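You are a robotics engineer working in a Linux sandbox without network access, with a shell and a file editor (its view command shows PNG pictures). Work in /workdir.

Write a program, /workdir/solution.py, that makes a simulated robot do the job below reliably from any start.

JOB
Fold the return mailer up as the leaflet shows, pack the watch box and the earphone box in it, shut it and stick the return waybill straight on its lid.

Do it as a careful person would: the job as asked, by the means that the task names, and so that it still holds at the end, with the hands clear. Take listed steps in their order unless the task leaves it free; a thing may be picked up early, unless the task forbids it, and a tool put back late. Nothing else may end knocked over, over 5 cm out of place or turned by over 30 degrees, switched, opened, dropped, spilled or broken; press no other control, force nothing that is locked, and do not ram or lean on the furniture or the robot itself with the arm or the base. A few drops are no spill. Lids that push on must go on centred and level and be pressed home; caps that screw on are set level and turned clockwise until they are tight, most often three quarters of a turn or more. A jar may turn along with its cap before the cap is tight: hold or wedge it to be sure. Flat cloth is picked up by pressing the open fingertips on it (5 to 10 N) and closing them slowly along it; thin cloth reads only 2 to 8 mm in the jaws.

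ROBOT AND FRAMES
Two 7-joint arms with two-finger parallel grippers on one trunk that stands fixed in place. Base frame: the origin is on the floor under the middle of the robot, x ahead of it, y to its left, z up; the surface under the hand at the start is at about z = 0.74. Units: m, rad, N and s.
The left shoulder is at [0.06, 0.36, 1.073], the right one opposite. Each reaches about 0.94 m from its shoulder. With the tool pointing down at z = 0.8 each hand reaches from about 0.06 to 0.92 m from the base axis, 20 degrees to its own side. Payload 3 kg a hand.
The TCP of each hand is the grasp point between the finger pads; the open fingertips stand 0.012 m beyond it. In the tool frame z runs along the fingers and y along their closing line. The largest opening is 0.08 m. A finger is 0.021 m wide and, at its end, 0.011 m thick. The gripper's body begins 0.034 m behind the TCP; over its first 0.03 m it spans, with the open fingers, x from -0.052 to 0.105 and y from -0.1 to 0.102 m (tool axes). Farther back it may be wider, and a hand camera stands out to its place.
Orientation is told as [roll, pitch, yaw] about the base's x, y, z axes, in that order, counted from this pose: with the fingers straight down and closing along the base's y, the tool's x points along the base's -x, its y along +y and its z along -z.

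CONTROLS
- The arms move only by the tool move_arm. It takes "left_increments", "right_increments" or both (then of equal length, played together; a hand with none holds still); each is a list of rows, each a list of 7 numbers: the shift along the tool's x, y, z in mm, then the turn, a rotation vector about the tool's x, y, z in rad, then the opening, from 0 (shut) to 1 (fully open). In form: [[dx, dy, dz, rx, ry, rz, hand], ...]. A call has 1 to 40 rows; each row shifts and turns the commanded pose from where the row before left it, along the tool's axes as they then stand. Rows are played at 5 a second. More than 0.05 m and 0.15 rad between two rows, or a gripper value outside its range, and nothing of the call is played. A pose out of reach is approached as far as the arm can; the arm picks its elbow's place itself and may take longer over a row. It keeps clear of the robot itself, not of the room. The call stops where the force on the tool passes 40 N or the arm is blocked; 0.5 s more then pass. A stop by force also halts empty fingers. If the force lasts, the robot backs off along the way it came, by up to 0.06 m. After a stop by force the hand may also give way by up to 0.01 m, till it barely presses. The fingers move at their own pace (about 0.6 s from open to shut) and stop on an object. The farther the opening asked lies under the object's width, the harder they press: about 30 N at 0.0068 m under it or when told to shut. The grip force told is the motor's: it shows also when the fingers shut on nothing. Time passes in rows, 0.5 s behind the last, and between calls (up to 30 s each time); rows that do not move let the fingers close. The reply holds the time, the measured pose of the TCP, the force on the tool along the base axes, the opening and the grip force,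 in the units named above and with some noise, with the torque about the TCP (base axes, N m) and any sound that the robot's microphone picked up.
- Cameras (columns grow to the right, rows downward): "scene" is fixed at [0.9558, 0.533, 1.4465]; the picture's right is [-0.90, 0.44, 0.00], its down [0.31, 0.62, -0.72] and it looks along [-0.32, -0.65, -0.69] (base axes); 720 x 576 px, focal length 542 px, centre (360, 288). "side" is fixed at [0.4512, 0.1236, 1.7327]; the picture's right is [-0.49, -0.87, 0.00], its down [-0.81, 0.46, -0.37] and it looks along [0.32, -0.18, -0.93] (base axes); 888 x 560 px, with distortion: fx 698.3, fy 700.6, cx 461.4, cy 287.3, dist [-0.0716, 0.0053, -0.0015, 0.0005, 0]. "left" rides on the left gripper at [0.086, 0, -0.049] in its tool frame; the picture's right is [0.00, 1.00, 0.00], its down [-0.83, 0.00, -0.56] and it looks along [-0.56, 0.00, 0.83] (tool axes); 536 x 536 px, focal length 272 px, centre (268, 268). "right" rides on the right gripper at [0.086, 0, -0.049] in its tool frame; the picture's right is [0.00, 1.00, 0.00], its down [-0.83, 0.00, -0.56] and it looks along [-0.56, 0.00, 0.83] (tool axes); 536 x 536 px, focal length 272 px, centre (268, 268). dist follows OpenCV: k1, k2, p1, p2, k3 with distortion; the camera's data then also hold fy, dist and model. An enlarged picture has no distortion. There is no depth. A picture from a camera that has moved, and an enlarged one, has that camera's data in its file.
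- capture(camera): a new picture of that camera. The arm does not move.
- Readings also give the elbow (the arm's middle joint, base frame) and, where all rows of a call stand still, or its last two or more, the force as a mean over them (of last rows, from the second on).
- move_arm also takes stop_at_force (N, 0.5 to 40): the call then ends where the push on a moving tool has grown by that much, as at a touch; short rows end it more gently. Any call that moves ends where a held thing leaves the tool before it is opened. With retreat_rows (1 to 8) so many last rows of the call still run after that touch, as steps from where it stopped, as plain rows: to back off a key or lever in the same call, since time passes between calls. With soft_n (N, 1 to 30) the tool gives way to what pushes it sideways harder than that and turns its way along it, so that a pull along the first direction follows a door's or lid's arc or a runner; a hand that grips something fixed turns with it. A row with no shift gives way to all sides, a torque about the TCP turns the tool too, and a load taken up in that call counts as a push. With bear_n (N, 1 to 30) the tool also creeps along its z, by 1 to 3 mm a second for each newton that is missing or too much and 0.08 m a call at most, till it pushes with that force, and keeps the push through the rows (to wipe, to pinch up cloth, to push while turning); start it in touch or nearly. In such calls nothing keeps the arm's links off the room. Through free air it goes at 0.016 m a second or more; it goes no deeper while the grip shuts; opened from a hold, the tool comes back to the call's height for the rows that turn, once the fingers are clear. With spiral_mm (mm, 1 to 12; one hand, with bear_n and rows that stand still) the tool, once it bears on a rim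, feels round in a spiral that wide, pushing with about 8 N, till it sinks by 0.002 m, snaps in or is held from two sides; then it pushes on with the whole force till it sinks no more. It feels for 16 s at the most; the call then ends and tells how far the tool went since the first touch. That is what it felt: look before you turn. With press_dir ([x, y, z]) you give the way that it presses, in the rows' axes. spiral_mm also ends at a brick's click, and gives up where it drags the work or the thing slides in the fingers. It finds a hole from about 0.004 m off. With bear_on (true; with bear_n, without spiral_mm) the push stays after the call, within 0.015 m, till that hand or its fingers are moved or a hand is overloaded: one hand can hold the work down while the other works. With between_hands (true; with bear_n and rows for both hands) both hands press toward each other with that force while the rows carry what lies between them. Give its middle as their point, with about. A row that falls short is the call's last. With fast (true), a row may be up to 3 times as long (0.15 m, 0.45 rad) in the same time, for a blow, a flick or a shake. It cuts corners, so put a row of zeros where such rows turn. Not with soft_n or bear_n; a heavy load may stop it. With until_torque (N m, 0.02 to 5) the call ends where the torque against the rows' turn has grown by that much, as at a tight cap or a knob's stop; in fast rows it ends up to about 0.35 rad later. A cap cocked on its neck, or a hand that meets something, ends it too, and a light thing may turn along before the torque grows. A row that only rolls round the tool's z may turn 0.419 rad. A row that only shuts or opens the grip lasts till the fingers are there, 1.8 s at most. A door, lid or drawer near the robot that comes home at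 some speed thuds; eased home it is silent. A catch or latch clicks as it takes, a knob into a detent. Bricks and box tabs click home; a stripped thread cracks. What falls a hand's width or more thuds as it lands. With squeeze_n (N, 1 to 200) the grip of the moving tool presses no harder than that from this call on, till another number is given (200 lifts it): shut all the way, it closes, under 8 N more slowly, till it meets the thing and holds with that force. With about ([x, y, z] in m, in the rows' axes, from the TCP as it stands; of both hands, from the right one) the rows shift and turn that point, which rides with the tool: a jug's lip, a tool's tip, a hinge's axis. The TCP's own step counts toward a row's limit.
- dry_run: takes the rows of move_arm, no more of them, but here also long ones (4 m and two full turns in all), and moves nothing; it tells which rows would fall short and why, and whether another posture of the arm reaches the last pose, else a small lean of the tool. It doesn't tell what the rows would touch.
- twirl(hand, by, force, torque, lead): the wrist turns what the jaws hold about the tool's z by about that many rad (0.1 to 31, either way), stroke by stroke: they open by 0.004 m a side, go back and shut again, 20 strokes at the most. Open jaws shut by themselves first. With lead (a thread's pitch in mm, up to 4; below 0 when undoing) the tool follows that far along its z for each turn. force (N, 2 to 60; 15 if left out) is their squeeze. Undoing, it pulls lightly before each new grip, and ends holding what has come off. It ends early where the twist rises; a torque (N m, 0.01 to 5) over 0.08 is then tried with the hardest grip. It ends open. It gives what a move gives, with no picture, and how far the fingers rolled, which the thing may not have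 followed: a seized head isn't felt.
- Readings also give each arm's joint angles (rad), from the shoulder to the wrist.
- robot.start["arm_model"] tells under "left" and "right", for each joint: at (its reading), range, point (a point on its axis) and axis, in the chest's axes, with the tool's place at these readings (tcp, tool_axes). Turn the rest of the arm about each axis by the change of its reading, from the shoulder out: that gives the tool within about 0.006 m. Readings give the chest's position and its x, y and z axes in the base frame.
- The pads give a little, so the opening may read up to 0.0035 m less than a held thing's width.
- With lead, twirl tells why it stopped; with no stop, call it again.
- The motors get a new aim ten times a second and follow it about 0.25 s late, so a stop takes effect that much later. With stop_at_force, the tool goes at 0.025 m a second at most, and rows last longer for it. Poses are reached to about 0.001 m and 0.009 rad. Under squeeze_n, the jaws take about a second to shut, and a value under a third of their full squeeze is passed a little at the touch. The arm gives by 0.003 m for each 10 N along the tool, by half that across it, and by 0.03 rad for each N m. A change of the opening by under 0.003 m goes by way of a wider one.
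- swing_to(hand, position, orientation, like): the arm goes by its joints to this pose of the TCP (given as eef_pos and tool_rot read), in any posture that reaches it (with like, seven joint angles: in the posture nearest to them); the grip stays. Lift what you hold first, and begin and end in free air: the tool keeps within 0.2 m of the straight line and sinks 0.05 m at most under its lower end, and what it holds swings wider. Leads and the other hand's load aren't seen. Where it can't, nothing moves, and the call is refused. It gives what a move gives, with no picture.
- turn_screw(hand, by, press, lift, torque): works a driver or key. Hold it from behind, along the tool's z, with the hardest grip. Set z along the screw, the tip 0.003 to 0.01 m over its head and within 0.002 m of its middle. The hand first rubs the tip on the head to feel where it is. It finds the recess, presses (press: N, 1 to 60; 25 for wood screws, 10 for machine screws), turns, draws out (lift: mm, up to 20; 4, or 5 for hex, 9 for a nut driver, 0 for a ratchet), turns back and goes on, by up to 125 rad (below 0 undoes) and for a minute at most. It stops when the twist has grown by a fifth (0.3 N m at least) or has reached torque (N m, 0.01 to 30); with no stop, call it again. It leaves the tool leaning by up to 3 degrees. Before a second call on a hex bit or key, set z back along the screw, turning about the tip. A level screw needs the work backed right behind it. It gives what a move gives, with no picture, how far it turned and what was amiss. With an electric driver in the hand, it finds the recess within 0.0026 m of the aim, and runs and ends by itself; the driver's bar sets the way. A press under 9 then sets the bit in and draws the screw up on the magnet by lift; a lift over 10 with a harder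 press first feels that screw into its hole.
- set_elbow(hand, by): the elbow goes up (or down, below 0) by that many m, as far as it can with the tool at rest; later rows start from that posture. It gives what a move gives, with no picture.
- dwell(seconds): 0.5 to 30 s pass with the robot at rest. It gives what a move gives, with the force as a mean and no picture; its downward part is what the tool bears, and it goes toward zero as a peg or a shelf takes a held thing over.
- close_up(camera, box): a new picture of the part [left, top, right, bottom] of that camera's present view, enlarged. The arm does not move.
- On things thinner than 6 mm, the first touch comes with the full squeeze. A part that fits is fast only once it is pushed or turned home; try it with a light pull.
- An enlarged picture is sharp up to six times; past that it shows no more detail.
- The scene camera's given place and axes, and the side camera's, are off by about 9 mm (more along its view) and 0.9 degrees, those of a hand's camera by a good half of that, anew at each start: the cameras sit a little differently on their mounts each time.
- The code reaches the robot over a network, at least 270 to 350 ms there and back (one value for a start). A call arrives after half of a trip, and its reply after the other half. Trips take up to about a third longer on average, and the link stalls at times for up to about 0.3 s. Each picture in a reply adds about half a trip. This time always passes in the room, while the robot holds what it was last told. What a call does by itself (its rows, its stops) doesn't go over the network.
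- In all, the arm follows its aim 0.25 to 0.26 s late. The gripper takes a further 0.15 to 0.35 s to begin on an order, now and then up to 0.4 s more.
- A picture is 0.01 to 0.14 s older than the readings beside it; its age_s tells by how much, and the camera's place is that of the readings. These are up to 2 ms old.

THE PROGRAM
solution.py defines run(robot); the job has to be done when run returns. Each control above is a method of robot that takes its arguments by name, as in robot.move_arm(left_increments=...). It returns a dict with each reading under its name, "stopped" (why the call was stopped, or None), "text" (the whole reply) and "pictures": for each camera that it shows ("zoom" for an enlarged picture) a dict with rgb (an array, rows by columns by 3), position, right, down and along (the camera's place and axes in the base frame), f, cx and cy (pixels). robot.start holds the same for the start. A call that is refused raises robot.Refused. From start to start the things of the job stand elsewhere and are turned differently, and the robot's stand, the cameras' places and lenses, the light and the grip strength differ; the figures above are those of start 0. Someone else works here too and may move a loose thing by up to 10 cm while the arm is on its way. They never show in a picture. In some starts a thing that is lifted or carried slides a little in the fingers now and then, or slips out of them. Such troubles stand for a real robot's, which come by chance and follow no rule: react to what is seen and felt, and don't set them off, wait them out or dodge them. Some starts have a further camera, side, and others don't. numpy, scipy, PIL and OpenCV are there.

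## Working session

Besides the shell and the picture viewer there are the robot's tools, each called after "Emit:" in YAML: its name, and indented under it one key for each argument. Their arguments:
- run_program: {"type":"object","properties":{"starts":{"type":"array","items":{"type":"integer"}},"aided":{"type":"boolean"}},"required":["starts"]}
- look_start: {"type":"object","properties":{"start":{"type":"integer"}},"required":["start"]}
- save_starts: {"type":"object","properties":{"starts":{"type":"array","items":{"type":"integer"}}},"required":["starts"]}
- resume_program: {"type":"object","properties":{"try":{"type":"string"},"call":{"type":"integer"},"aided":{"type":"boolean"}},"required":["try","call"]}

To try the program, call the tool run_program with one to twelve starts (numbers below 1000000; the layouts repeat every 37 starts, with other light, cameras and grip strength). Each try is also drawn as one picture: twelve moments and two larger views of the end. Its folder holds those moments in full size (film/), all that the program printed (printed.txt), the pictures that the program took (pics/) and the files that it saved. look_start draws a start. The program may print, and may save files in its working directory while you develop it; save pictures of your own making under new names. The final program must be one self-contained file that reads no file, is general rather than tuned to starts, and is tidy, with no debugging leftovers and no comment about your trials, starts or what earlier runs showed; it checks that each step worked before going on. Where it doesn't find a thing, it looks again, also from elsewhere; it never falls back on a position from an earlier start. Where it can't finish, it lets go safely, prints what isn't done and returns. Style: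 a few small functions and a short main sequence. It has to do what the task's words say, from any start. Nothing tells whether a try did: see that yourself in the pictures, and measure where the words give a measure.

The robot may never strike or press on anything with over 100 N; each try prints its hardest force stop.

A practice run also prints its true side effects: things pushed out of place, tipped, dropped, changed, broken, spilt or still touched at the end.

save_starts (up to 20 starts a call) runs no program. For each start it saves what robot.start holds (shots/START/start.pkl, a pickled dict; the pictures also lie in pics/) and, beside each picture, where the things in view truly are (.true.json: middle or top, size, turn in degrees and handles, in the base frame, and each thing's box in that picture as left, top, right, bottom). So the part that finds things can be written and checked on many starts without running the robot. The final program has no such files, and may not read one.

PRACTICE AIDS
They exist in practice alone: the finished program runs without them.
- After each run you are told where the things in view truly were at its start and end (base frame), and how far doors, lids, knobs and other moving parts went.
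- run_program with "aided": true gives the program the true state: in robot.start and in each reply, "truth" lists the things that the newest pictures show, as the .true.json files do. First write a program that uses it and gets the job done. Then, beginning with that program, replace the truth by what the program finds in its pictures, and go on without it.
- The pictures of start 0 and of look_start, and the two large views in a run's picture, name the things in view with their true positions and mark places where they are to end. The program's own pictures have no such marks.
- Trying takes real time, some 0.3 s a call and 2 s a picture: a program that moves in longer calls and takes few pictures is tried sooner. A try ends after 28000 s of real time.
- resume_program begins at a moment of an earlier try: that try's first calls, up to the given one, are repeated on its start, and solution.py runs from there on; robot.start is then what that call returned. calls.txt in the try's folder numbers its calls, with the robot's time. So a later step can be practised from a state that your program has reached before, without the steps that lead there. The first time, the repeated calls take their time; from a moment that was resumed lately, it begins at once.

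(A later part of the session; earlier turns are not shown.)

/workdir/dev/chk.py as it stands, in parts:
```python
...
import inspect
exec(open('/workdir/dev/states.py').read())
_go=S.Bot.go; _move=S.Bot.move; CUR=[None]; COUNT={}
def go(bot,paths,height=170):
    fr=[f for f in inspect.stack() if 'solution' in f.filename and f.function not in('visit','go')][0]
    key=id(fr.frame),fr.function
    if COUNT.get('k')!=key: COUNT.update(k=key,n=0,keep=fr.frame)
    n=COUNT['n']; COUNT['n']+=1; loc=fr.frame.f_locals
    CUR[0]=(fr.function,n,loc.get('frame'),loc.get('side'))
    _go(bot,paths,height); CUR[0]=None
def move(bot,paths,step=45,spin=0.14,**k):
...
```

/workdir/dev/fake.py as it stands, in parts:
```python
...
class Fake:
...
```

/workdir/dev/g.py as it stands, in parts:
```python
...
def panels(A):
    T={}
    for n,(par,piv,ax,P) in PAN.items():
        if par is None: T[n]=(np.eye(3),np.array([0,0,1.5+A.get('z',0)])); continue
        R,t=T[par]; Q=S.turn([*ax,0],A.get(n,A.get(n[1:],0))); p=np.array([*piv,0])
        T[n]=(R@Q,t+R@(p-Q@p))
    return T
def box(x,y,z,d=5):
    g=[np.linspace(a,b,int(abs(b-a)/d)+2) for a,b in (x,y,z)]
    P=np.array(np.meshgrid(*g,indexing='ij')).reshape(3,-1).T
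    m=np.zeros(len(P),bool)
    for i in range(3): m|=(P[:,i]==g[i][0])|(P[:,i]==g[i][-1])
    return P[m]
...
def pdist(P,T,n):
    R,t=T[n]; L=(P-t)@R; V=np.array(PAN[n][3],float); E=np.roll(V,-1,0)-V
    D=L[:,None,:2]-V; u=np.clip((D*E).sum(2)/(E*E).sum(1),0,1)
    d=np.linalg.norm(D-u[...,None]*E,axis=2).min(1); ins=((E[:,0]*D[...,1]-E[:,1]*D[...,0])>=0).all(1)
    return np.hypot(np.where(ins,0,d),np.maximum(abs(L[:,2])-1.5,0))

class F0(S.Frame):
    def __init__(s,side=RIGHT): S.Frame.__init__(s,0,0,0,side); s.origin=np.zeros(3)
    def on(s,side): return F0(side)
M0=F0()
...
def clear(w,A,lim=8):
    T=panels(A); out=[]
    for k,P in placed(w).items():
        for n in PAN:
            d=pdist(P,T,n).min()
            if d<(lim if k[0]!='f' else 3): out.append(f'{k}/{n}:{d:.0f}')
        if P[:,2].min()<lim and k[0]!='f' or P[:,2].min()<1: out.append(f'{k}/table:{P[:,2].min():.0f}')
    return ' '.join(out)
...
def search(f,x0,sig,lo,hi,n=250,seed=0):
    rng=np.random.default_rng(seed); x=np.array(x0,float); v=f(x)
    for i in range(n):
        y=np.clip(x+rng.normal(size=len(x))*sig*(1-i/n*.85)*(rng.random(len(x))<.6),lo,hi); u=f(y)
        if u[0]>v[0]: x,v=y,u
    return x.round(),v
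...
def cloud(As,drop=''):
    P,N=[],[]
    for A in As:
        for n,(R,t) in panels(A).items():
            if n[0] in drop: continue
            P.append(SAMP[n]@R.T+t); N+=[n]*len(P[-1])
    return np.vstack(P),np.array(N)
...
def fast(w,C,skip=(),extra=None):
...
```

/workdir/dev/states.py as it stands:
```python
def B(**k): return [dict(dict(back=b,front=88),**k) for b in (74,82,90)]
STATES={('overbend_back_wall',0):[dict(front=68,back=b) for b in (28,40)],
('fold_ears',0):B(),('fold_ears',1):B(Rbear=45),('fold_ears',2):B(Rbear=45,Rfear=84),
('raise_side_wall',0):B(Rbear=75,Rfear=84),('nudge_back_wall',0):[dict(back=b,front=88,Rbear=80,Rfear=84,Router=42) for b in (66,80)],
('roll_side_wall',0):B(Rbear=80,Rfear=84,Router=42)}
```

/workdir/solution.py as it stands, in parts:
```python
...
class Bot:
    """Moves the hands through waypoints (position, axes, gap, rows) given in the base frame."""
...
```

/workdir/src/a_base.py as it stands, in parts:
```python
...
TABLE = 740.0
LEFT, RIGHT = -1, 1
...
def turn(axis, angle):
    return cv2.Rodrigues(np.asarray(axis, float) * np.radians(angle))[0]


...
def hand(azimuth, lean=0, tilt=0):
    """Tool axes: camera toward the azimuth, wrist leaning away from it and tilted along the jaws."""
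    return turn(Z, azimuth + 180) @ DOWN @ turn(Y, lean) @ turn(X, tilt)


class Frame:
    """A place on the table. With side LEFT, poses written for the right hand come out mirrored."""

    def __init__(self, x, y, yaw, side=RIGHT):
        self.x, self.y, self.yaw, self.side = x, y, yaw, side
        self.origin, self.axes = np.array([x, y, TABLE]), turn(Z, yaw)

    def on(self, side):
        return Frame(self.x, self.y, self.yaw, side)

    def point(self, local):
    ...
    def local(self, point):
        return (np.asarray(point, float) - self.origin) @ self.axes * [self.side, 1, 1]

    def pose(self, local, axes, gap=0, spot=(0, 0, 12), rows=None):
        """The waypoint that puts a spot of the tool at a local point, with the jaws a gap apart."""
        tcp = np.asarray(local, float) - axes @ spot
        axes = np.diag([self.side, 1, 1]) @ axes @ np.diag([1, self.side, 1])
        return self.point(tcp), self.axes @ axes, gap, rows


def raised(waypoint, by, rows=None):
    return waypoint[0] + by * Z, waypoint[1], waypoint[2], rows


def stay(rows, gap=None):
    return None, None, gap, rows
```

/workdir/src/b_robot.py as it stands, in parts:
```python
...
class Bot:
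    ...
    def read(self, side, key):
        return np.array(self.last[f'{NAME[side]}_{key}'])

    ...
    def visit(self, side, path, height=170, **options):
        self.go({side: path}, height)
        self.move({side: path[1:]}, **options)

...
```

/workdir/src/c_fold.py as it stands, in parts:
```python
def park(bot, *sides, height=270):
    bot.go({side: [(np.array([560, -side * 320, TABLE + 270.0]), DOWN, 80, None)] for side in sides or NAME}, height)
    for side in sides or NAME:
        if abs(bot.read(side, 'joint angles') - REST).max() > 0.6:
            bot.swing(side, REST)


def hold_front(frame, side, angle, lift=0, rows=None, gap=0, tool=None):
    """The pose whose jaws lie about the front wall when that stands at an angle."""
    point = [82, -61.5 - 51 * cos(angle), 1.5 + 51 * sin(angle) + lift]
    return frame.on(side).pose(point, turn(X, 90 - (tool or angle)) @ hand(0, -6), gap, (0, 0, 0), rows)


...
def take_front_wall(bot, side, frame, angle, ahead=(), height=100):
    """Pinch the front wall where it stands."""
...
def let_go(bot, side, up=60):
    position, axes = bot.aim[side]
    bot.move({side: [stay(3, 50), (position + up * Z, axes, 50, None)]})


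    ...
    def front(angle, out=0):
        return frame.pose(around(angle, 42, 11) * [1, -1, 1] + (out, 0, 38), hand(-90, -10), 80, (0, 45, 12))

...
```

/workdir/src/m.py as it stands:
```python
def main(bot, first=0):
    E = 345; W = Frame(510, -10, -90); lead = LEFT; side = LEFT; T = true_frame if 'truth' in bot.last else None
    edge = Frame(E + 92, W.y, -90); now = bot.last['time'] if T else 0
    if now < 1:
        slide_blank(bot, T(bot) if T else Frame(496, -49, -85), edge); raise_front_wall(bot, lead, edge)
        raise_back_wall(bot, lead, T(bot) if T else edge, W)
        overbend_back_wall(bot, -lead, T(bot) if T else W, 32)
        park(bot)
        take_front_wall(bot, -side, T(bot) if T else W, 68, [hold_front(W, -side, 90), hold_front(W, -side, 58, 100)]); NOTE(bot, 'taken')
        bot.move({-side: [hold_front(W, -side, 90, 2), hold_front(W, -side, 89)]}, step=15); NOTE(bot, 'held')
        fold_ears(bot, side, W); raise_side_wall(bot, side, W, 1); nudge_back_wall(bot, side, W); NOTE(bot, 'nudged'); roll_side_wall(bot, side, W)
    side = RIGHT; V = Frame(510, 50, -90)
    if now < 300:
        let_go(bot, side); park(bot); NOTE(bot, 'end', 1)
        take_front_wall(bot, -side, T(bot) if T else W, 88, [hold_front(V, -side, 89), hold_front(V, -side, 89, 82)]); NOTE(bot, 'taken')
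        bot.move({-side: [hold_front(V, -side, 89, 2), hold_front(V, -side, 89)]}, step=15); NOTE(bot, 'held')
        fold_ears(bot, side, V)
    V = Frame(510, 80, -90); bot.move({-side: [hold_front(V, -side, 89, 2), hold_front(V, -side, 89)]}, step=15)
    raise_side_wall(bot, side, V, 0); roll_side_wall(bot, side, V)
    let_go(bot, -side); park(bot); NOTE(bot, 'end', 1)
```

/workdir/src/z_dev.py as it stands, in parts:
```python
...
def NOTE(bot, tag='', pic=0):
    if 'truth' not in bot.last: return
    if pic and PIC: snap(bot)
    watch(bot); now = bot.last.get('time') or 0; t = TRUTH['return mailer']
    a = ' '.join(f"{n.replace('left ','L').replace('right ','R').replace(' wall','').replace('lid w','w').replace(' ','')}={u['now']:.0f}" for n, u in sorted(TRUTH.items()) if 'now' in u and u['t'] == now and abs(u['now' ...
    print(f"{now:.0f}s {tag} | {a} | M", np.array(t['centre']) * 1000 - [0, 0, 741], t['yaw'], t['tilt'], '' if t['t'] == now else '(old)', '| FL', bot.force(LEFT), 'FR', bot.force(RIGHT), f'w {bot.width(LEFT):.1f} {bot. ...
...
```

Emit:
resume_program:
  try: "045_start17"
  call: 98
  aided: true

```text
start 17: the program ran to its end; ended at 394 s after 21 calls; force stops 0; side effects: none; picture: runs/046_start17/film.png
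truly, at the start (base frame, m): return mailer middle [0.496, -0.049, 0.741], turned -85.0 degrees; watch box middle [0.57, 0.255, 0.749], turned -16.0 degrees; return mailer inside top [0.5, -0.049, 0.743], turned -85.0 degrees; earphone box middle [0.752, 0.164, 0.749], turned -120.0 degrees; return waybill middle [0.515, -0.358, 0.815], turned -88.0 degrees; return mailer left back ear middle [0.576, 0.086, 0.741], turned to 0.0 degrees (shut 90.0, open 0.0); return mailer left lid wing middle [0.67, 0.083, 0.741], turned to 0.0 degrees (shut 90.0, open 0.0); return mailer left inner wall middle [0.477, 0.154, 0.741], turned to 0.0 degrees (shut 90.0, open 0.0); return mailer left wall top middle [0.48, 0.12, 0.741], turned to 0.0 degrees (shut 90.0, open 0.0); return mailer left outer wall middle [0.484, 0.086, 0.741], turned to 0.0 degrees (shut 90.0, open 0.0); label feeder middle [0.547, -0.357, 0.777], turned -88.0 degrees; return mailer right inner wall middle [0.514, -0.252, 0.741], turned to 0.0 degrees (shut 90.0, open 0.0); return mailer right wall top middle [0.511, -0.218, 0.741], turned to 0.0 degrees (shut 90.0, open 0.0); return mailer lid middle [0.68, -0.032, 0.741], turned to -0.0 degrees (shut 90.0, open 0.0); return mailer right outer wall middle [0.508, -0.183, 0.741], turned to 0.0 degrees (shut 90.0, open 0.0); return mailer back wall middle [0.589, -0.04, 0.741], turned to -0.0 degrees (shut 90.0, open 0.0)
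truly, at the end (base frame, m): return mailer middle [0.511, 0.08, 0.741], turned -91.0 degrees; watch box middle [0.57, 0.255, 0.749], turned -16.0 degrees; return mailer inside top [0.515, 0.08, 0.743], turned -91.0 degrees; earphone box middle [0.758, 0.171, 0.749], turned -119.0 degrees; return waybill middle [0.513, -0.392, 0.815], turned -77.0 degrees; return mailer left lid wing middle [0.585, 0.194, 0.865], turned to -0.8 degrees (shut 90.0, open 0.0); label feeder middle [0.544, -0.385, 0.777], turned -77.0 degrees; return mailer tuck flap middle [0.589, 0.078, 0.952], turned to 0.6 degrees (shut 90.0, open 0.0); return mailer left wall top middle [0.513, 0.18, 0.805], turned to 81.3 degrees (shut 90.0, open 0.0); return mailer left back ear middle [0.549, 0.179, 0.774], turned to 89.5 degrees (shut 90.0, open 0.0); return mailer left outer wall middle [0.513, 0.183, 0.773], turned to 89.6 degrees (shut 90.0, open 0.0); return mailer left inner wall middle [0.513, 0.176, 0.775], turned to 98.0 degrees (shut 90.0, open 0.0); return mailer lid middle [0.582, 0.078, 0.864], turned to -0.5 degrees (shut 90.0, open 0.0); return mailer left front ear middle [0.479, 0.181, 0.772], turned to 89.5 degrees (shut 90.0, open 0.0); return mailer right lid wing middle [0.58, -0.037, 0.865], turned to -1.4 degrees (shut 90.0, open 0.0); barrel plug middle [0.584, -0.51, 0.746], turned -90.0 degrees
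truly, parts that move: return mailer left back ear turns from 90 (shut) to 0 (open) degrees: 0 at the start, 0 to 90 on the way, 89.5 at the end; return mailer left lid wing turns from 90 (shut) to 0 (open) degrees: 0 at the start, -0.8 to 0 on the way, -0.8 at the end; return mailer left inner wall turns from 90 (shut) to 0 (open) degrees: 0 at the start, 0 to 110 on the way, 98 at the end; return mailer left wall top turns from 90 (shut) to 0 (open) degrees: 0 at the start, 0 to 93.8 on the way, 81.3 at the end; return mailer left outer wall turns from 90 (shut) to 0 (open) degrees: 0 at the start, 0 to 90.3 on the way, 89.6 at the end; return mailer right inner wall turns from 90 (shut) to 0 (open) degrees: 0 at the start, 0 to 111 on the way, 98.6 at the end; return mailer right wall top turns from 90 (shut) to 0 (open) degrees: 0 at the start, 0 to 95.7 on the way, 80.6 at the end; return mailer lid turns from 90 (shut) to 0 (open) degrees: -0 at the start, -0.5 to 0.5 on the way, -0.5 at the end
345s on finger | front=88 Lbackear=90 Lfrontear=90 Linner=98 Louter=90 Lwalltop=81 Rbackear=80 Rfrontear=84 Rinner=7 Router=42 Rwalltop=8 | M [509.  80.   1.] -90.0 0  | FL [-0.1  0.8  1.7] FR [ 0.7 -1.2 -0.4] w 2.6 0.0 
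350s flap | back=84 front=88 Lbackear=90 Lfrontear=90 Linner=98 Louter=90 Lwalltop=81 Rfrontear=85 Router=42 | M [509.  81.   1.] -90.0 0  | FL [-0.4  0.  -0.9] FR [ 0.   0.  -0.6] w 2.6 0.0 
361s over | front=88 Lbackear=90 Lfrontear=90 Linner=98 Louter=90 Lwalltop=81 Rbackear=90 Rfrontear=90 Rinner=12 Router=90 Rwalltop=66 | M [510.  81.   1.] -90.0 0  | FL [ 0.6 -0.1 -0.6] FR [-0.6 -0.   2.7] w 2.6 45.1 
366s down | front=89 Lbackear=90 Lfrontear=90 Linner=98 Louter=90 Lwalltop=81 Rbackear=89 Rfrontear=90 Rinner=66 Router=89 Rwalltop=96 | M [508.  80.   1.] -90.0 0  | FL [-0.9 -1.4 -2.1] FR [1.1 1.6 2.6] w 2.6 19.7 
369s squeezed | front=89 Lbackear=90 Lfrontear=90 Linner=98 Louter=90 Lwalltop=81 Rbackear=90 Rfrontear=90 Rinner=111 Router=90 Rwalltop=69 | M [509.  80.   2.] -90.0 1  | FL [-1.6  2.5  1. ] FR [ 1.5 -2.8 -1.5] w 2.6 8.8 
   >> heard: click, click
372s pressed 22 29.2 | front=89 Lbackear=90 Lfrontear=90 Linner=98 Louter=90 Lwalltop=81 Rbackear=90 Rfrontear=90 Rinner=100 Router=90 Rwalltop=81 | M [508.  82.   1.] -90.0 0  | FL [-0.8  3.6 -1. ] FR [-4.3 -7.7 22.1] w 2.6 9.6 
376s done | front=89 Lbackear=90 Lfrontear=90 Linner=98 Louter=90 Lwalltop=81 Rbackear=90 Rfrontear=90 Rinner=99 Router=90 Rwalltop=81 | M [509.  81.   1.] -90.0 0  | FL [-0.6  1.6 -1.3] FR [ 0.6  0.  -0.6] w 2.6 30.0 
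392s end | back=86 Lbackear=90 Lfrontear=90 Linner=98 Louter=90 Lwalltop=81 | M [511.  80.   0.] -91.0 0  | FL [ 0.6  0.  -1. ] FR [ 0.6 -0.1  0.4] w 80.1 79.9
```

```bash
cd /workdir; cat > /tmp/h.py <<'E'
exec(open('/workdir/dev/g.py').read())
TRAY=dict(back=86,front=88.5,fear=90,bear=90,outer=90,top=81,inner=98)
def item(w,size,depth):
    h=np.array(size)/2; P=box((-h[0],h[0]),(-h[1],h[1]),(12-depth,12-depth+size[2]),8); return w[0]+P@w[1].T
for name,size,lids in (('watch',(125,50,19),(0,-20,-30)),('ear',(85,52,18),(-20,))):
  for l in lids:
    A=dict(TRAY,lid=l); C=cloud([A]); T=panels(A)
    def f(x):
        az,lean,tilt,X_,Y_,Z_=x; w=M0.pose((X_,Y_,Z_),hand(az,lean,tilt),size[1]+7,(0,0,9))
        c=fast(w,C); P=item(w,size,12); d=min(pdist(P,T,n).min() for n in ('front','back','Rinner','Linner','base'))
        return (-Z_-5*max(0,5-c[0])-5*max(0,5-d)-.05*abs(tilt),c,round(d),round(P[:,2].min()))
    if name=='watch': print(name,l,*search(f,[0,0,20,0,-10,70],[0,0,4,0,4,5],[0,0,-35,0,-30,0],[0,0,35,0,20,99],300),*search(f,[0,0,-20,0,-10,70],[0,0,4,0,4,5],[0,0,-35,0,-30,0],[0,0,35,0,20,99],300))
    else: print(name,l,*search(f,[-90,0,0,0,0,40],[0,0,4,4,4,5],[-90,0,-15,-15,0,0],[-90,0,15,15,10,99],300))
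E
python3 /tmp/h.py; grep -n "" runs/046_start17/calls.txt | tail -12
```

```text
watch 0 [ 0.  0. 25.  0. -7. 67.] (np.float64(-71.47090659620098), (4.4, 'f+1/front'), 28, 48) [  0.   0.   8.   0. -30.  79.] (np.float64(-79.26316423236518), (5.0, 'body/lid'), 8, 65)
watch -20 [ 0.  0. 13.  0. -6. 56.] (np.float64(-57.083349892725735), (5.0, 'f+2/front'), 29, 41) [  0.   0.   5.   0. -17.  64.] (np.float64(-63.8257075036553), (5.0, 'f+0/front'), 20, 52)
watch -30 [ 0.  0.  6.  0. -9. 49.] (np.float64(-51.79110820636224), (4.6, 'body/lid'), 27, 37) [  0.   0.   2.   0. -13.  61.] (np.float64(-60.994857930642205), (5.0, 'body/lid'), 23, 50)
ear -20 [-90.   0.  -0.  -7.   6.  29.] (np.float64(-28.97474559063518), (5.0, 'body/Rtop'), 13, 20)
108:108 369.4 s move_arm
109:109 372.0 s move_arm
110:110 375.5 s move_arm
111:111 377.9 s move_arm
112:112 384.3 s move_arm
113:113 385.8 s swing_to
114:114 387.3 s swing_to
115:115 391.5 s swing_to
116:116 391.8 s capture
117:117 392.4 s close_up
118:118 392.9 s capture
119:119 393.4 s close_up
```

```bash
cd /workdir; python3 - <<'E'
s=open('src/a_base.py').read()
s=s.replace('''    def __init__(self, x, y, yaw, side=RIGHT):
        self.x, self.y, self.yaw, self.side = x, y, yaw, side
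        self.origin, self.axes = np.array([x, y, TABLE]), turn(Z, yaw)

    def on(self, side):
        return Frame(self.x, self.y, self.yaw, side)
''','''    def __init__(self, x, y, yaw, side=RIGHT, z=TABLE, pitch=0):
        self.x, self.y, self.yaw, self.side, self.pitch = x, y, yaw, side, pitch
        self.origin, self.axes = np.array([x, y, z]), turn(Z, yaw) @ turn(X, pitch)

    def on(self, side):
        return self.moved((0, 0, 0), 0, side)

    def moved(self, local, pitch=0, side=None):
        x, y, z = self.point(local)
        return Frame(x, y, self.yaw, side or self.side, z, self.pitch + pitch)
''')
open('src/a_base.py','w').write(s)
s=open('dev/g.py').read()
s=s.replace("""    def __init__(s,side=RIGHT): S.Frame.__init__(s,0,0,0,side); s.origin=np.zeros(3)
    def on(s,side): return F0(side)""","""    def __init__(s,side=RIGHT): S.Frame.__init__(s,0,0,0,side,0)""")
open('dev/g.py','w').write(s)
open('src/d_shut.py','w').write('''

def lid_frame(frame, pitch=-4):
    """Origin on the lid's crease, z up the lid, which is pitched from upright toward the front."""
    return frame.moved((0, 66, 64.3), pitch)


def pack(bot, item, frame, watch):
    """The earphones go on the base and the watch across them, with the hand tilted clear of the lid."""
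    width = 50 if watch else 52
    place = ((0, -7, 69), hand(180, 0, 25)) if watch else ((0, 5, 31), hand(-90))
    drop = frame.pose(*place, 0, (0, 0, 9))
    over = frame.pose(np.add(place[0], (0, -30, 70)), place[1], 0, (0, 0, 9))
    ways = [item.pose((0, 0, 7), hand(azimuth), 80) for azimuth in (0, 180)]
    grasp = min(ways, key=lambda way: abs(np.degrees(np.arctan2(way[1][1, 0], way[1][0, 0])) + 30))
    bot.visit(LEFT, [raised(grasp, 70), raised(grasp, 0, 6), stay(4, 0)], 150)
    bot.move({LEFT: [(grasp[0] + 110 * Z, None, 0, None), stay(4)]}, step=25)
    NOTE(bot, 'lifted')
    bot.visit(LEFT, [over, raised(drop, 25, 5), raised(drop, 0, 5), stay(2)], 130)
    NOTE(bot, 'lowered')
    bot.move({LEFT: [stay(4, width + 8), (over[0], None, None, 6)]})
    NOTE(bot, 'placed')


def fold_tuck(bot, side, frame):
    """Pinch the tuck flap from above and turn it down toward the front."""
    def pinch(angle, gap=0, out=0, rows=None):
        return lid_frame(frame.on(side)).moved((0, 0, 120), angle).pose((55, 0, 34 + out), hand(0, -12), gap, rows=rows)
    turning = [pinch(angle) for angle in range(8, 97, 8)] + [stay(8)] + [pinch(angle) for angle in range(88, 47, -8)]
    bot.visit(side, [pinch(0, 60, 50), pinch(0, 60, 0, 4), stay(4, 0)] + turning + [stay(3, 40), pinch(48, 40, 50)], 285)


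def fold_wing(bot, side, frame):
    """One finger wraps the wing over, the other backs the lid; a squeeze makes the fold stay."""
    def finger(x, y, gap, tilt, rows=None):
        return lid_frame(frame.on(side)).pose((92 + x, y, 68), hand(180, 72, tilt), gap, (0, -gap / 2, 12), rows)
    wrap = [finger(*step, 2) for step in ((44, 14, 45, 17), (43, 0, 45, 17), (40, -11, 45, 20), (33, -23, 45, 23), (24, -31, 48, 25),
                                          (12, -36, 48, 25), (0, -37, 47, 22), (-12, -35, 42, 16), (-24, -28, 33, 10), (-30, -18, 22, 5))]
    flat = [finger(-31, -4.5, 6, 0, 4), stay(20, 0)]
    bot.visit(side, [finger(95, 28, 45, 17), finger(44, 28, 45, 17, 4)] + wrap + flat, 200)
    NOTE(bot, 'wing flat', 1)
    bot.move({side: [finger(-31, -10, 17, 0, 3)] + wrap[:4:-1] + [finger(60, -40, 60, 20, 6)]})
    NOTE(bot, 'wing')


def shut_lid(bot, side, frame):
    """One finger draws the lid down while the other presses the tuck flap in behind the front wall."""
    def astride(pitch, reach, gap, tilt, rows=None):
        point = frame.local(lid_frame(frame, pitch).point((0, 1.5, reach)))
        return frame.on(side).pose(point, hand(0, 0, tilt), gap, (0, -gap / 2, 12), rows)
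    start = astride(-12, 120, 80, 0)
    draw = [astride(pitch, reach, 80, tilt, 5) for pitch, reach, tilt in ((-4, 119, 0), (8, 108, 8), (20, 96, 10), (32, 84, 8), (44, 75, 3), (52, 70, 0))]
    tuck = [astride(52, 70, 49, 0, 8), stay(3), astride(68, 70, 49, -16, 10), stay(2)]
    home = [astride(69, 70, 80, -8, 6), astride(80, 74, 80, 0, 6), astride(90, 76, 80, 6, 8), stay(3)]
    bot.go({side: [raised(start, 60), start] + draw + tuck + home}, 260)
    bot.move({side: [start] + draw[:3] + [stay(2)]})
    NOTE(bot, 'drawn 20')
    bot.move({side: draw[3:] + [stay(2)]})
    NOTE(bot, 'drawn', 1)
    bot.move({side: tuck[:2]})
    NOTE(bot, 'tucked', 1)
    bot.move({side: tuck[2:]})
    NOTE(bot, 'entered')
    bot.move({side: home})
    NOTE(bot, 'home')
    bot.move({side: [raised(home[2], 80)]})
    NOTE(bot, 'shut', 1)
''')
s=open('src/m.py').read()
a=s.index("    side = RIGHT; V =")
s=s[:a].replace("if now < 1:","if now < 1 and 0:")+'''    P = Frame(510, -50, -90); V = Frame(510, 80, -90)
    if not T: take_front_wall(bot, LEFT, V, 88)
    bot.move({RIGHT: [raised(bot.aim[RIGHT] + (80,), 120)]}); park(bot, RIGHT)
    bot.move({LEFT: [hold_front(V, LEFT, 89, 2), hold_front(P, LEFT, 89, 2), hold_front(P, LEFT, 89)]}, step=20); let_go(bot, LEFT); NOTE(bot, 'at P')
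    pack(bot, Frame(758, 171, -119), P, False); pack(bot, Frame(570, 255, -16), P, True)
    F = lambda: T(bot) if T else P
    take_front_wall(bot, LEFT, F(), 88, height=150); bot.move({LEFT: [hold_front(P, LEFT, 89)]}); NOTE(bot, 'held', 1)
    fold_tuck(bot, RIGHT, P); NOTE(bot, 'tuck'); fold_wing(bot, RIGHT, P); let_go(bot, LEFT); park(bot)
    take_front_wall(bot, RIGHT, F().moved((-42, 0, 0)), 88); fold_wing(bot, LEFT, P); let_go(bot, RIGHT, 40); park(bot)
    shut_lid(bot, LEFT, F()); park(bot); NOTE(bot, 'end', 1)
'''
open('src/m.py','w').write(s)
open('dev/states.py','a').write('''
TRAY=dict(back=86,front=88.5,fear=90,bear=90,outer=90,top=81,inner=98)
STATES.update({('pack',n):[TRAY] for n in range(2)}); STATES.update({('fold_tuck',0):[TRAY],('fold_wing',0):[dict(TRAY,tuck=50)],('shut_lid',0):[dict(TRAY,tuck=50,wing=95)]})
''')
E
./mk; python3 dev/chk.py 1; cat > /tmp/h.py <<'E'
exec(open('/workdir/dev/g.py').read())
TRAY=dict(back=86,front=88.5,fear=90,bear=90,outer=90,top=81,inner=98)
def finger(x, y, gap, tilt): return lid_frame(M0).pose((92 + x, y, 68), hand(180, 72, tilt), gap, (0, -gap / 2, 12))
for st,w in (((44,28,45,17),0),((44, 14, 45, 17),0),((40, -11, 45, 20),30),((12, -36, 48, 25),75),((-12, -35, 42, 16),110),((-31,-4.5,6,0),178)):
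    print(st,clear(finger(*st),dict(TRAY,tuck=50,Rwing=w)),finger(*st)[1][:,2].round(2))
for a in (0,48,96): print(a,clear(lid_frame(M0).moved((0, 0, 120), a).pose((55, 0, 34), hand(0, -12), 3),dict(TRAY,tuck=a)))
def astride(pitch, reach, gap, tilt):
        return M0.pose(M0.local(lid_frame(M0, pitch).point((0, 1.5, reach))), hand(0, 0, tilt), gap, (0, -gap / 2, 12))
F=[([astride(p,r,g,t)],dict(TRAY,lid=p+4,tuck=k,wing=92)) for p,r,g,t,k in ((-4,119,80,0,50),(20,96,80,10,50),(52,70,49,0,110),(90,76,80,6,90))]
for w,A in F: print(clear(w[0],A))
draw(F[:3])
print(M0.pose((0,0,0),hand(180,0,25))[1][:,2])
E
python3 /tmp/h.py
```

```text
  CARD pack 0 left ((-18.5, 'body/tuck'), 11) of 25
  CARD pack 1 left ((-20.5, 'body/tuck'), 6) of 11
  CARD pack 0 left ((-4.9, 'f+1/Lwing'), 15) of 31
  CARD pack 1 left ((-20.5, 'body/tuck'), 16) of 18
  swing right fold_tuck:529 [-0.1, 0.2, 0.5, 2.0, 0.2, 1.0, -1.3]
  swing right fold_tuck:529 [-0.4, 0.2, 0.8, 2.0, 0.0, 0.9, -1.2]
  swing right fold_tuck:529 [-0.7, 0.4, 1.1, 2.0, -0.1, 1.0, -1.0]
  swing right fold_tuck:529 [-0.8, 0.6, 1.4, 2.0, -0.4, 1.0, -0.9]
89s fold_tuck:529 room (0.01, 'r5') clear 65 ['block', 'block'] fast 0.68 [0.5, 0.4, 0.2, 2.4, 0.0, 0.2, -0.9] [-0.4, -0.0, 0.7, 2.4, -2.1, 0.0, 0.8]
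  CARD fold_wing 0 right ((-14.8, 'body/tuck'), 12) of 31
96s fold_wing:539 room (0.54, 'r4') clear 28 ['neck', 'plug'] fast 0.4 [0.5, 0.4, 0.2, 2.4, 0.0, 0.2, -0.9] [-0.6, 0.9, 0.6, 1.7, 0.7, 1.4, 1.0]
  swing right park:305 [-0.0, -0.1, 0.1, 2.3, 0.0, 0.9, 0.1]
ok 187s [0.01, 28.39]
(44, 28, 45, 17)  [-0.9 -0.3 -0.3]
(44, 14, 45, 17) f-/Rwing:2 [-0.9 -0.3 -0.3]
(40, -11, 45, 20) f-/Rwing:0 [-0.9 -0.4 -0.3]
(12, -36, 48, 25) f-/Rwing:0 [-0.9 -0.4 -0.2]
(-12, -35, 42, 16) f-/Rwing:0 [-0.9 -0.3 -0.3]
(-31, -4.5, 6, 0) f+/lid:0 f+/Rwing:0 f-/lid:3 f-/Rwing:2 body/lid:7 body/Rwing:7 [-0.9 -0.  -0.3]
0 f+/tuck:0 f-/tuck:0
48 f+/tuck:0 f-/tuck:0
96 f+/tuck:0 f-/tuck:0
f-/lid:0 f-/tuck:1 body/tuck:4
f-/lid:0 body/tuck:0 block/tuck:0 cam/tuck:1
f+/tuck:0 f-/lid:0
f-/lid:0
[-0.  -0.4 -0.9]
```

View /tmp/m.png

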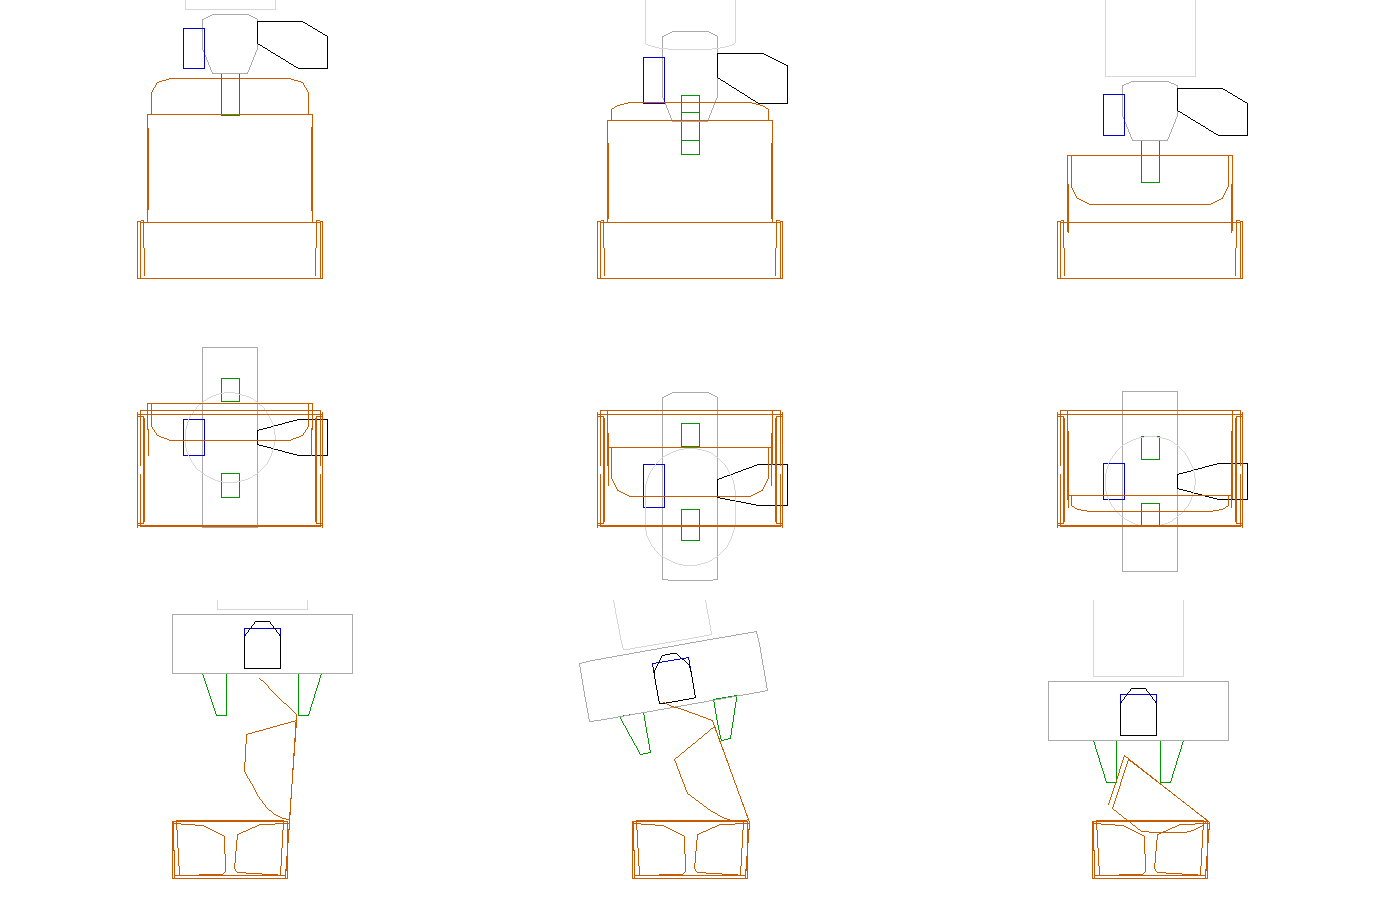

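```bash
cd /workdir; python3 - <<'E'
s=open('src/d_shut.py').read()
s=s.replace("hand(180, 0, 25)","hand(180, 0, -25)").replace("hand(0, 0, tilt), gap, (0, -gap / 2, 12), rows)\n    start","hand(0, 0, -tilt), gap, (0, -gap / 2, 12), rows)\n    start")
s=s.replace("stay(4, 0)], 150)","stay(4, 0)], 270)")
s=s.replace("""    bot.move({LEFT: [(grasp[0] + 110 * Z, None, 0, None), stay(4)]}, step=25)
    NOTE(bot, 'lifted')
    bot.visit(LEFT, [over, raised(drop, 25, 5), raised(drop, 0, 5), stay(2)], 130)
""","""    x, y, _ = frame.local(grasp[0])
    bot.move({LEFT: [(grasp[0] + 90 * Z, None, 0, None), stay(4), (frame.point((min(x, -280), y, 110)), None, 0, None)]}, step=25)
    NOTE(bot, 'lifted')
    bot.go({LEFT: [frame.pose((-280, -50, 110), place[1], 0, (0, 0, 9)), over, drop]}, 100)
    bot.move({LEFT: [over, raised(drop, 15, 5), raised(drop, 0, 4), stay(2)]}, step=30)
""").replace("over = frame.pose(np.add(place[0], (0, -30, 70)), place[1], 0, (0, 0, 9))","over = frame.pose((0, -22, 110), place[1], 0, (0, 0, 9))")
s=s.replace("(over[0], None, None, 6)]","(over[0], None, None, 6), (frame.point((-60, -90, 200)), None, None, None)]")
s=s.replace("pose((55, 0, 34 + out), hand(0, -12), gap","pose((55, 0, 36 + out), hand(180, 35), gap").replace("+ wrap + flat, 200)","+ wrap + flat, 250)")
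open('src/d_shut.py','w').write(s)
E
./mk; python3 dev/chk.py 1; sed -i 's/hand(0, 0, tilt)/hand(0, 0, -tilt)/; s/(55, 0, 34), hand(0, -12)/(55,0,36),hand(180,35)/' /tmp/h.py; python3 /tmp/h.py | tail -8
```

```text
  swing left pack:519 [0.2, 0.2, 0.4, 2.7, 1.1, -0.3, -2.1]
  swing left pack:519 [0.5, 0.2, 0.1, 2.8, 1.0, -0.3, -2.0]
  swing left pack:519 [0.8, 0.2, -0.2, 2.8, 0.8, -0.3, -1.8]
  swing left pack:519 [1.1, 0.2, -0.5, 2.9, 0.6, -0.3, -1.6]
  swing left pack:519 [1.3, 0.2, -0.8, 2.9, 0.3, -0.3, -1.4]
  swing left pack:519 [1.5, 0.2, -1.1, 2.9, 0.0, -0.2, -1.1]
  swing left pack:519 [1.5, 0.3, -1.2, 2.9, -0.3, -0.3, -0.8]
84s pack:522 room (0.48, 'l1') clear 160 ['plug', 'body'] fast 0.5 [2.4, 0.1, -1.6, 2.5, -0.6, 0.3, -0.2] [0.1, -0.1, -0.0, 2.3, -0.0, 0.9, 0.1]
  swing right fold_tuck:531 [-0.2, 0.2, 0.5, 2.1, 0.7, 0.9, 1.4]
  swing right fold_tuck:531 [-0.5, 0.2, 0.8, 2.1, 0.6, 0.9, 1.5]
TROUBLE the arms cannot make this move fold_tuck:531 [8.77, -0.69, 47.5] [1.3, 0.5, -0.5, 2.3, 0.8, 0.4, -1.5] [-0.5, 0.2, 0.8, 2.1, 0.6, 0.9, 1.5] 100s [0.16, 113.72]
0 f+/tuck:0 f-/tuck:0
48 f+/tuck:0 f-/tuck:0
96 f+/tuck:0 f-/tuck:0
f-/lid:0 f-/tuck:1 body/tuck:4
f-/lid:0
f+/tuck:0 f-/lid:0
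f-/lid:0
[-0.  -0.4 -0.9]
```

```bash
cd /workdir; cat > /tmp/h.py <<'E'
import sys; sys.path.insert(0,'/workdir/dev')
from fake import *
from solution import *
import io,contextlib
def test(fn):
    R=Fake(17,0); b=S.Bot(R)
    try: park(b); R.worst=(9,999); t=R.t; fn(b); return f'{R.worst[0]:.2f}/{R.worst[1]:.0f}/{R.t-t:.0f}s'
    except S.Trouble as e: return 'FAIL'
for az,lean in ((0,-12),(0,-35),(0,-50),(180,50)):
    out=[]
    for x in (520,580):
        for y in (-180,-50,80):
            def fn(bot):
                frame=Frame(x,y,-90); side=RIGHT; take_front_wall(bot,LEFT,frame,88)
                def pinch(angle, gap=0, out=0, rows=None):
                    return lid_frame(frame.on(side)).moved((0, 0, 120), angle).pose((55, 0, 36 + out), hand(az, lean), gap, rows=rows)
                turning = [pinch(angle) for angle in range(8, 97, 8)] + [stay(8)] + [pinch(angle) for angle in range(88, 47, -8)]
                bot.visit(side, [pinch(0, 60, 50), pinch(0, 60, 0, 4), stay(4, 0)] + turning + [stay(3, 40), pinch(48, 40, 50)], 285)
                fold_wing(bot,side,frame)
            out.append(test(fn))
    print(az,lean,out)
E
time python3 /tmp/h.py
```

```text
0 -12 ['FAIL', '0.00/30/53s', '0.23/30/51s', 'FAIL', 'FAIL', 'FAIL']
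0 -35 ['FAIL', 'FAIL', 'FAIL', 'FAIL', 'FAIL', 'FAIL']
0 -50 ['FAIL', 'FAIL', 'FAIL', 'FAIL', 'FAIL', 'FAIL']
180 50 ['0.42/74/40s', '0.36/74/40s', '0.11/74/43s', '0.61/74/40s', '0.41/74/40s', '0.16/74/40s']
real	1m29.535s
user	1m28.119s
sys	0m0.256s
```

```bash
cd /workdir; sed -i 's/hand(180, 35), gap/hand(180, 50), gap/' src/d_shut.py; python3 - <<'E'
s=open('/workdir/src/d_shut.py').read()
s=s.replace("hand(180, 0, -25))","WATCH)").replace("def pack(","WATCH = hand(0, 0, 25)\ndef pack(")
open('/workdir/src/d_shut.py','w').write(s)
E
./mk; cat > /tmp/h.py <<'E'
import sys; sys.path.insert(0,'/workdir/dev')
from fake import *
from solution import *
def test(fn):
    R=Fake(17,0); b=S.Bot(R)
    try: park(b); R.worst=(9,999); t=R.t; fn(b); return f'{R.worst[0]:.2f}/{R.worst[1]:.0f}/{R.t-t:.0f}s'
    except S.Trouble as e: return 'FAIL'
for H in (hand(0,0,25),hand(180,0,-25)):
    S.WATCH=H
    print([test(lambda bot: pack(bot,Frame(x+50,y+300,-16),Frame(x,y,-90),True)) for x in (500,540,580) for y in (-180,-50,80)])
print([test(lambda bot: shut_lid(bot,LEFT,Frame(x,y,-90))) for x in (500,540,580) for y in (-180,-50,80)])
E
time python3 /tmp/h.py
```

```text
['0.48/68/25s', '0.34/164/25s', '0.10/255/35s', '0.48/46/25s', '0.28/150/25s', 'FAIL', '0.41/36/25s', '0.23/139/25s', '0.19/201/34s']
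['0.34/68/36s', '0.12/164/41s', '0.00/180/41s', '0.43/46/26s', '0.28/152/36s', '0.01/270/49s', '0.53/36/26s', '0.40/142/26s', '0.19/196/34s']
['FAIL', '0.73/112/26s', '0.54/217/26s', 'FAIL', '0.73/115/26s', '0.64/218/26s', 'FAIL', '0.73/121/26s', '0.73/222/26s']
real	0m52.369s
user	0m52.029s
sys	0m0.331s
```

```bash
cd /workdir; python3 dev/chk.py 1
```

```text
57s pack:520 room (0.29, 'l7') clear 359 ['linkC', 'linkB'] fast 0.39 [0.5, 0.1, -0.4, 2.6, -1.9, 0.0, -2.7] [0.1, -0.1, -0.0, 2.3, -0.0, 0.9, 0.1]
ok 182s [0.29, 74.2]
```

Emit:
resume_program:
  try: "046_start17"
  call: 110
  aided: true

```text
start 17: the program ran to its end; ended at 561 s after 52 calls; force stops 1, the hardest at 41 N; side effects: return box lid is still touched; return box flap is still touched; picture: runs/047_start17/film.png
truly, at the start (base frame, m): return mailer middle [0.496, -0.049, 0.741], turned -85.0 degrees; watch box middle [0.57, 0.255, 0.749], turned -16.0 degrees; return mailer inside top [0.5, -0.049, 0.743], turned -85.0 degrees; earphone box middle [0.752, 0.164, 0.749], turned -120.0 degrees; return waybill middle [0.515, -0.358, 0.815], turned -88.0 degrees; return mailer left back ear middle [0.576, 0.086, 0.741], turned to 0.0 degrees (shut 90.0, open 0.0); return mailer left lid wing middle [0.67, 0.083, 0.741], turned to 0.0 degrees (shut 90.0, open 0.0); return mailer left inner wall middle [0.477, 0.154, 0.741], turned to 0.0 degrees (shut 90.0, open 0.0); return mailer left wall top middle [0.48, 0.12, 0.741], turned to 0.0 degrees (shut 90.0, open 0.0); return mailer left outer wall middle [0.484, 0.086, 0.741], turned to 0.0 degrees (shut 90.0, open 0.0); label feeder middle [0.547, -0.357, 0.777], turned -88.0 degrees; return mailer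 right inner wall middle [0.514, -0.252, 0.741], turned to 0.0 degrees (shut 90.0, open 0.0); return mailer right wall top middle [0.511, -0.218, 0.741], turned to 0.0 degrees (shut 90.0, open 0.0); return mailer lid middle [0.68, -0.032, 0.741], turned to -0.0 degrees (shut 90.0, open 0.0); return mailer right outer wall middle [0.508, -0.183, 0.741], turned to 0.0 degrees (shut 90.0, open 0.0); return mailer back wall middle [0.589, -0.04, 0.741], turned to -0.0 degrees (shut 90.0, open 0.0)
truly, at the end (base frame, m): return mailer middle [0.486, -0.028, 0.741], turned -89.0 degrees; watch box middle [0.482, -0.025, 0.77], turned -86.0 degrees; return mailer inside top [0.49, -0.028, 0.743], turned -89.0 degrees; earphone box middle [0.491, -0.026, 0.752], turned -177.0 degrees; return waybill middle [0.513, -0.392, 0.815], turned -77.0 degrees; return mailer tuck flap middle [0.495, -0.028, 0.911], turned to 99.3 degrees (shut 90.0, open 0.0); return mailer lid middle [0.533, -0.027, 0.863], turned to 10.9 degrees (shut 90.0, open 0.0); return mailer right lid wing middle [0.513, -0.114, 0.859], turned to 102.3 degrees (shut 90.0, open 0.0); return mailer left lid wing middle [0.509, 0.06, 0.859], turned to 101.9 degrees (shut 90.0, open 0.0); return mailer back wall middle [0.547, -0.026, 0.773], turned to 91.2 degrees (shut 90.0, open 0.0); return mailer left wall top middle [0.483, 0.072, 0.805], turned to 80.8 degrees (shut 90.0, open 0.0); return mailer front wall middle [0.424, -0.029, 0.773], turned to 88.7 degrees (shut 90.0, open 0.0); return mailer right inner wall middle [0.489, -0.149, 0.805], turned to 58.5 degrees (shut 90.0, open 0.0); return mailer left inner wall middle [0.483, 0.069, 0.775], turned to 98.4 degrees (shut 90.0, open 0.0); return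 mailer right back ear middle [0.522, -0.128, 0.771], turned to 87.6 degrees (shut 90.0, open 0.0); return mailer left outer wall middle [0.483, 0.076, 0.773], turned to 89.6 degrees (shut 90.0, open 0.0)
truly, parts that move: return mailer left back ear turns from 90 (shut) to 0 (open) degrees: 0 at the start, 0 to 89.9 on the way, 89.6 at the end; return mailer left lid wing turns from 90 (shut) to 0 (open) degrees: 0 at the start, -0.8 to 172 on the way, 101.9 at the end; return mailer left inner wall turns from 90 (shut) to 0 (open) degrees: 0 at the start, 0 to 98.4 on the way, 98.4 at the end; return mailer left wall top turns from 90 (shut) to 0 (open) degrees: 0 at the start, 0 to 81.3 on the way, 80.8 at the end; return mailer left outer wall turns from 90 (shut) to 0 (open) degrees: 0 at the start, 0 to 89.6 on the way, 89.6 at the end; return mailer right inner wall turns from 90 (shut) to 0 (open) degrees: 0 at the start, 0 to 111.2 on the way, 58.5 at the end; return mailer right wall top turns from 90 (shut) to 0 (open) degrees: 0 at the start, 0 to 96.8 on the way, 52.6 at the end; return mailer lid turns from 90 (shut) to 0 (open) degrees: -0 at the start, -5.2 to 29.4 on the way, 10.9 at the end
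0.] -90.0 0  | FL [-0.4 -0.1 -1.1] FR [ 0.  -0.2 -0.1] w 49.4 80.0 
438s placed | back=86 front=88 Linner=98 Louter=90 Lwalltop=81 Rfrontear=85 Rinner=60 | M [508. -51.   0.] -90.0 0  | FL [1.1 0.  0.6] FR [0.5 0.  0.3] w 58.2 80.0 
451s held | back=86 front=89 Linner=98 Louter=90 Lwalltop=81 Rbackear=85 Rfrontear=86 Rinner=60 | M [508. -51.   1.] -90.0 0  | FL [-1.5 -1.   3. ] FR [-0.2  0.2 -0.5] w 2.6 80.0 
468s tuck | back=84 front=89 Lbackear=90 Linner=98 Louter=90 Lwalltop=81 Rfrontear=86 tuckflap=47 | M [509. -50.   0.] -90.0 0  | FL [0.  0.4 1.9] FR [0.  0.1 0.5] w 2.6 40.1 
485s wing flat | back=86 front=89 Lbackear=90 Linner=98 Louter=90 Lwalltop=81 Rbackear=86 Rinner=60 Rwing=172 tuckflap=47 | M [509. -49.   1.] -90.0 0  | FL [0.1 3.  3.4] FR [-0.1 -2.5  0.8] w 2.6 6.3 
492s wing | front=89 Lbackear=90 Linner=98 Louter=90 Lwalltop=81 Rbackear=86 Rfrontear=85 Rinner=60 Rwing=105 Router=45 Rwalltop=53 | M [508. -50.   1.] -90.0 0  | FL [ 0.2 -1.9  3.3] FR [ 0.6  0.6 -0.8] w 2.3 60.0 
526s wing flat | front=89 Lbackear=90 Lwing=172 Lwalltop=81 lid=-3 Rbackear=85 Rfrontear=85 Rinner=59 Router=45 Rwalltop=53 tuckflap=46 | M [511. -29.   6.] -93.0 3  | FL [ 1.1 13.7  6.1] FR [ -1.8 -14.    4.8] w 8.1 2.7 
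532s wing | front=89 Lbackear=90 Linner=98 Lwing=102 Louter=90 Lwalltop=81 Rbackear=85 Rfrontear=85 Rinner=59 Router=45 Rwalltop=53 | M [507. -22.   4.] -90.0 2  | FL [ 0.6 -0.4 -0.3] FR [ 0.7 -1.9  1.2] w 59.6 2.8 
549s drawn 20 | back=91 front=89 Lbackear=90 Linner=98 Lwing=102 Louter=90 Lwalltop=81 lid=9 Rinner=59 Rwing=102 tuckflap=50 | M [499. -25.   0.] -89.0 0  | FL [1.1 0.6 3. ] FR [ 0.1 -0.3 -0.2] w 79.9 80.1 
554s drawn | back=91 front=89 Lfrontear=90 Linner=98 Lwing=102 Lwalltop=81 lid=29 Rfrontear=85 Rinner=59 Rwing=102 tuckflap=72 | M [498. -25.   0.] -89.0 0  | FL [-2.   7.9 27.4] FR [-0.3  0.1  0.1] w 80.1 80.1 
558s tucked | back=91 front=89 Lbackear=90 Linner=98 Lwing=102 Louter=90 Lwalltop=81 lid=18 Rinner=59 Rwing=102 tuckflap=89 | M [498. -25.   0.] -89.0 0  | FL [ 0.6  5.7 34.1] FR [-0.1  0.1 -0.3] w 68.5 80.1 
TROUBLE stopped in row 4 (left hand): the force on the tool passed its limit at 41 N (the readings are from after the stop); the commanded pose is now the measured one ['main:634', 'shut_lid:564', 'wrapped:600', 'move:229']
560s  | back=91 front=89 Lbackear=90 Linner=98 Lwing=102 Louter=90 Lwalltop=81 lid=13 Rinner=58 Rwing=102 tuckflap=97 | M [488. -28.   0.] -89.0 0  | FL [ 6.1  0.4 20.7] FR [ 0.  -0.2 -0.7] w 58.6 80.1
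```

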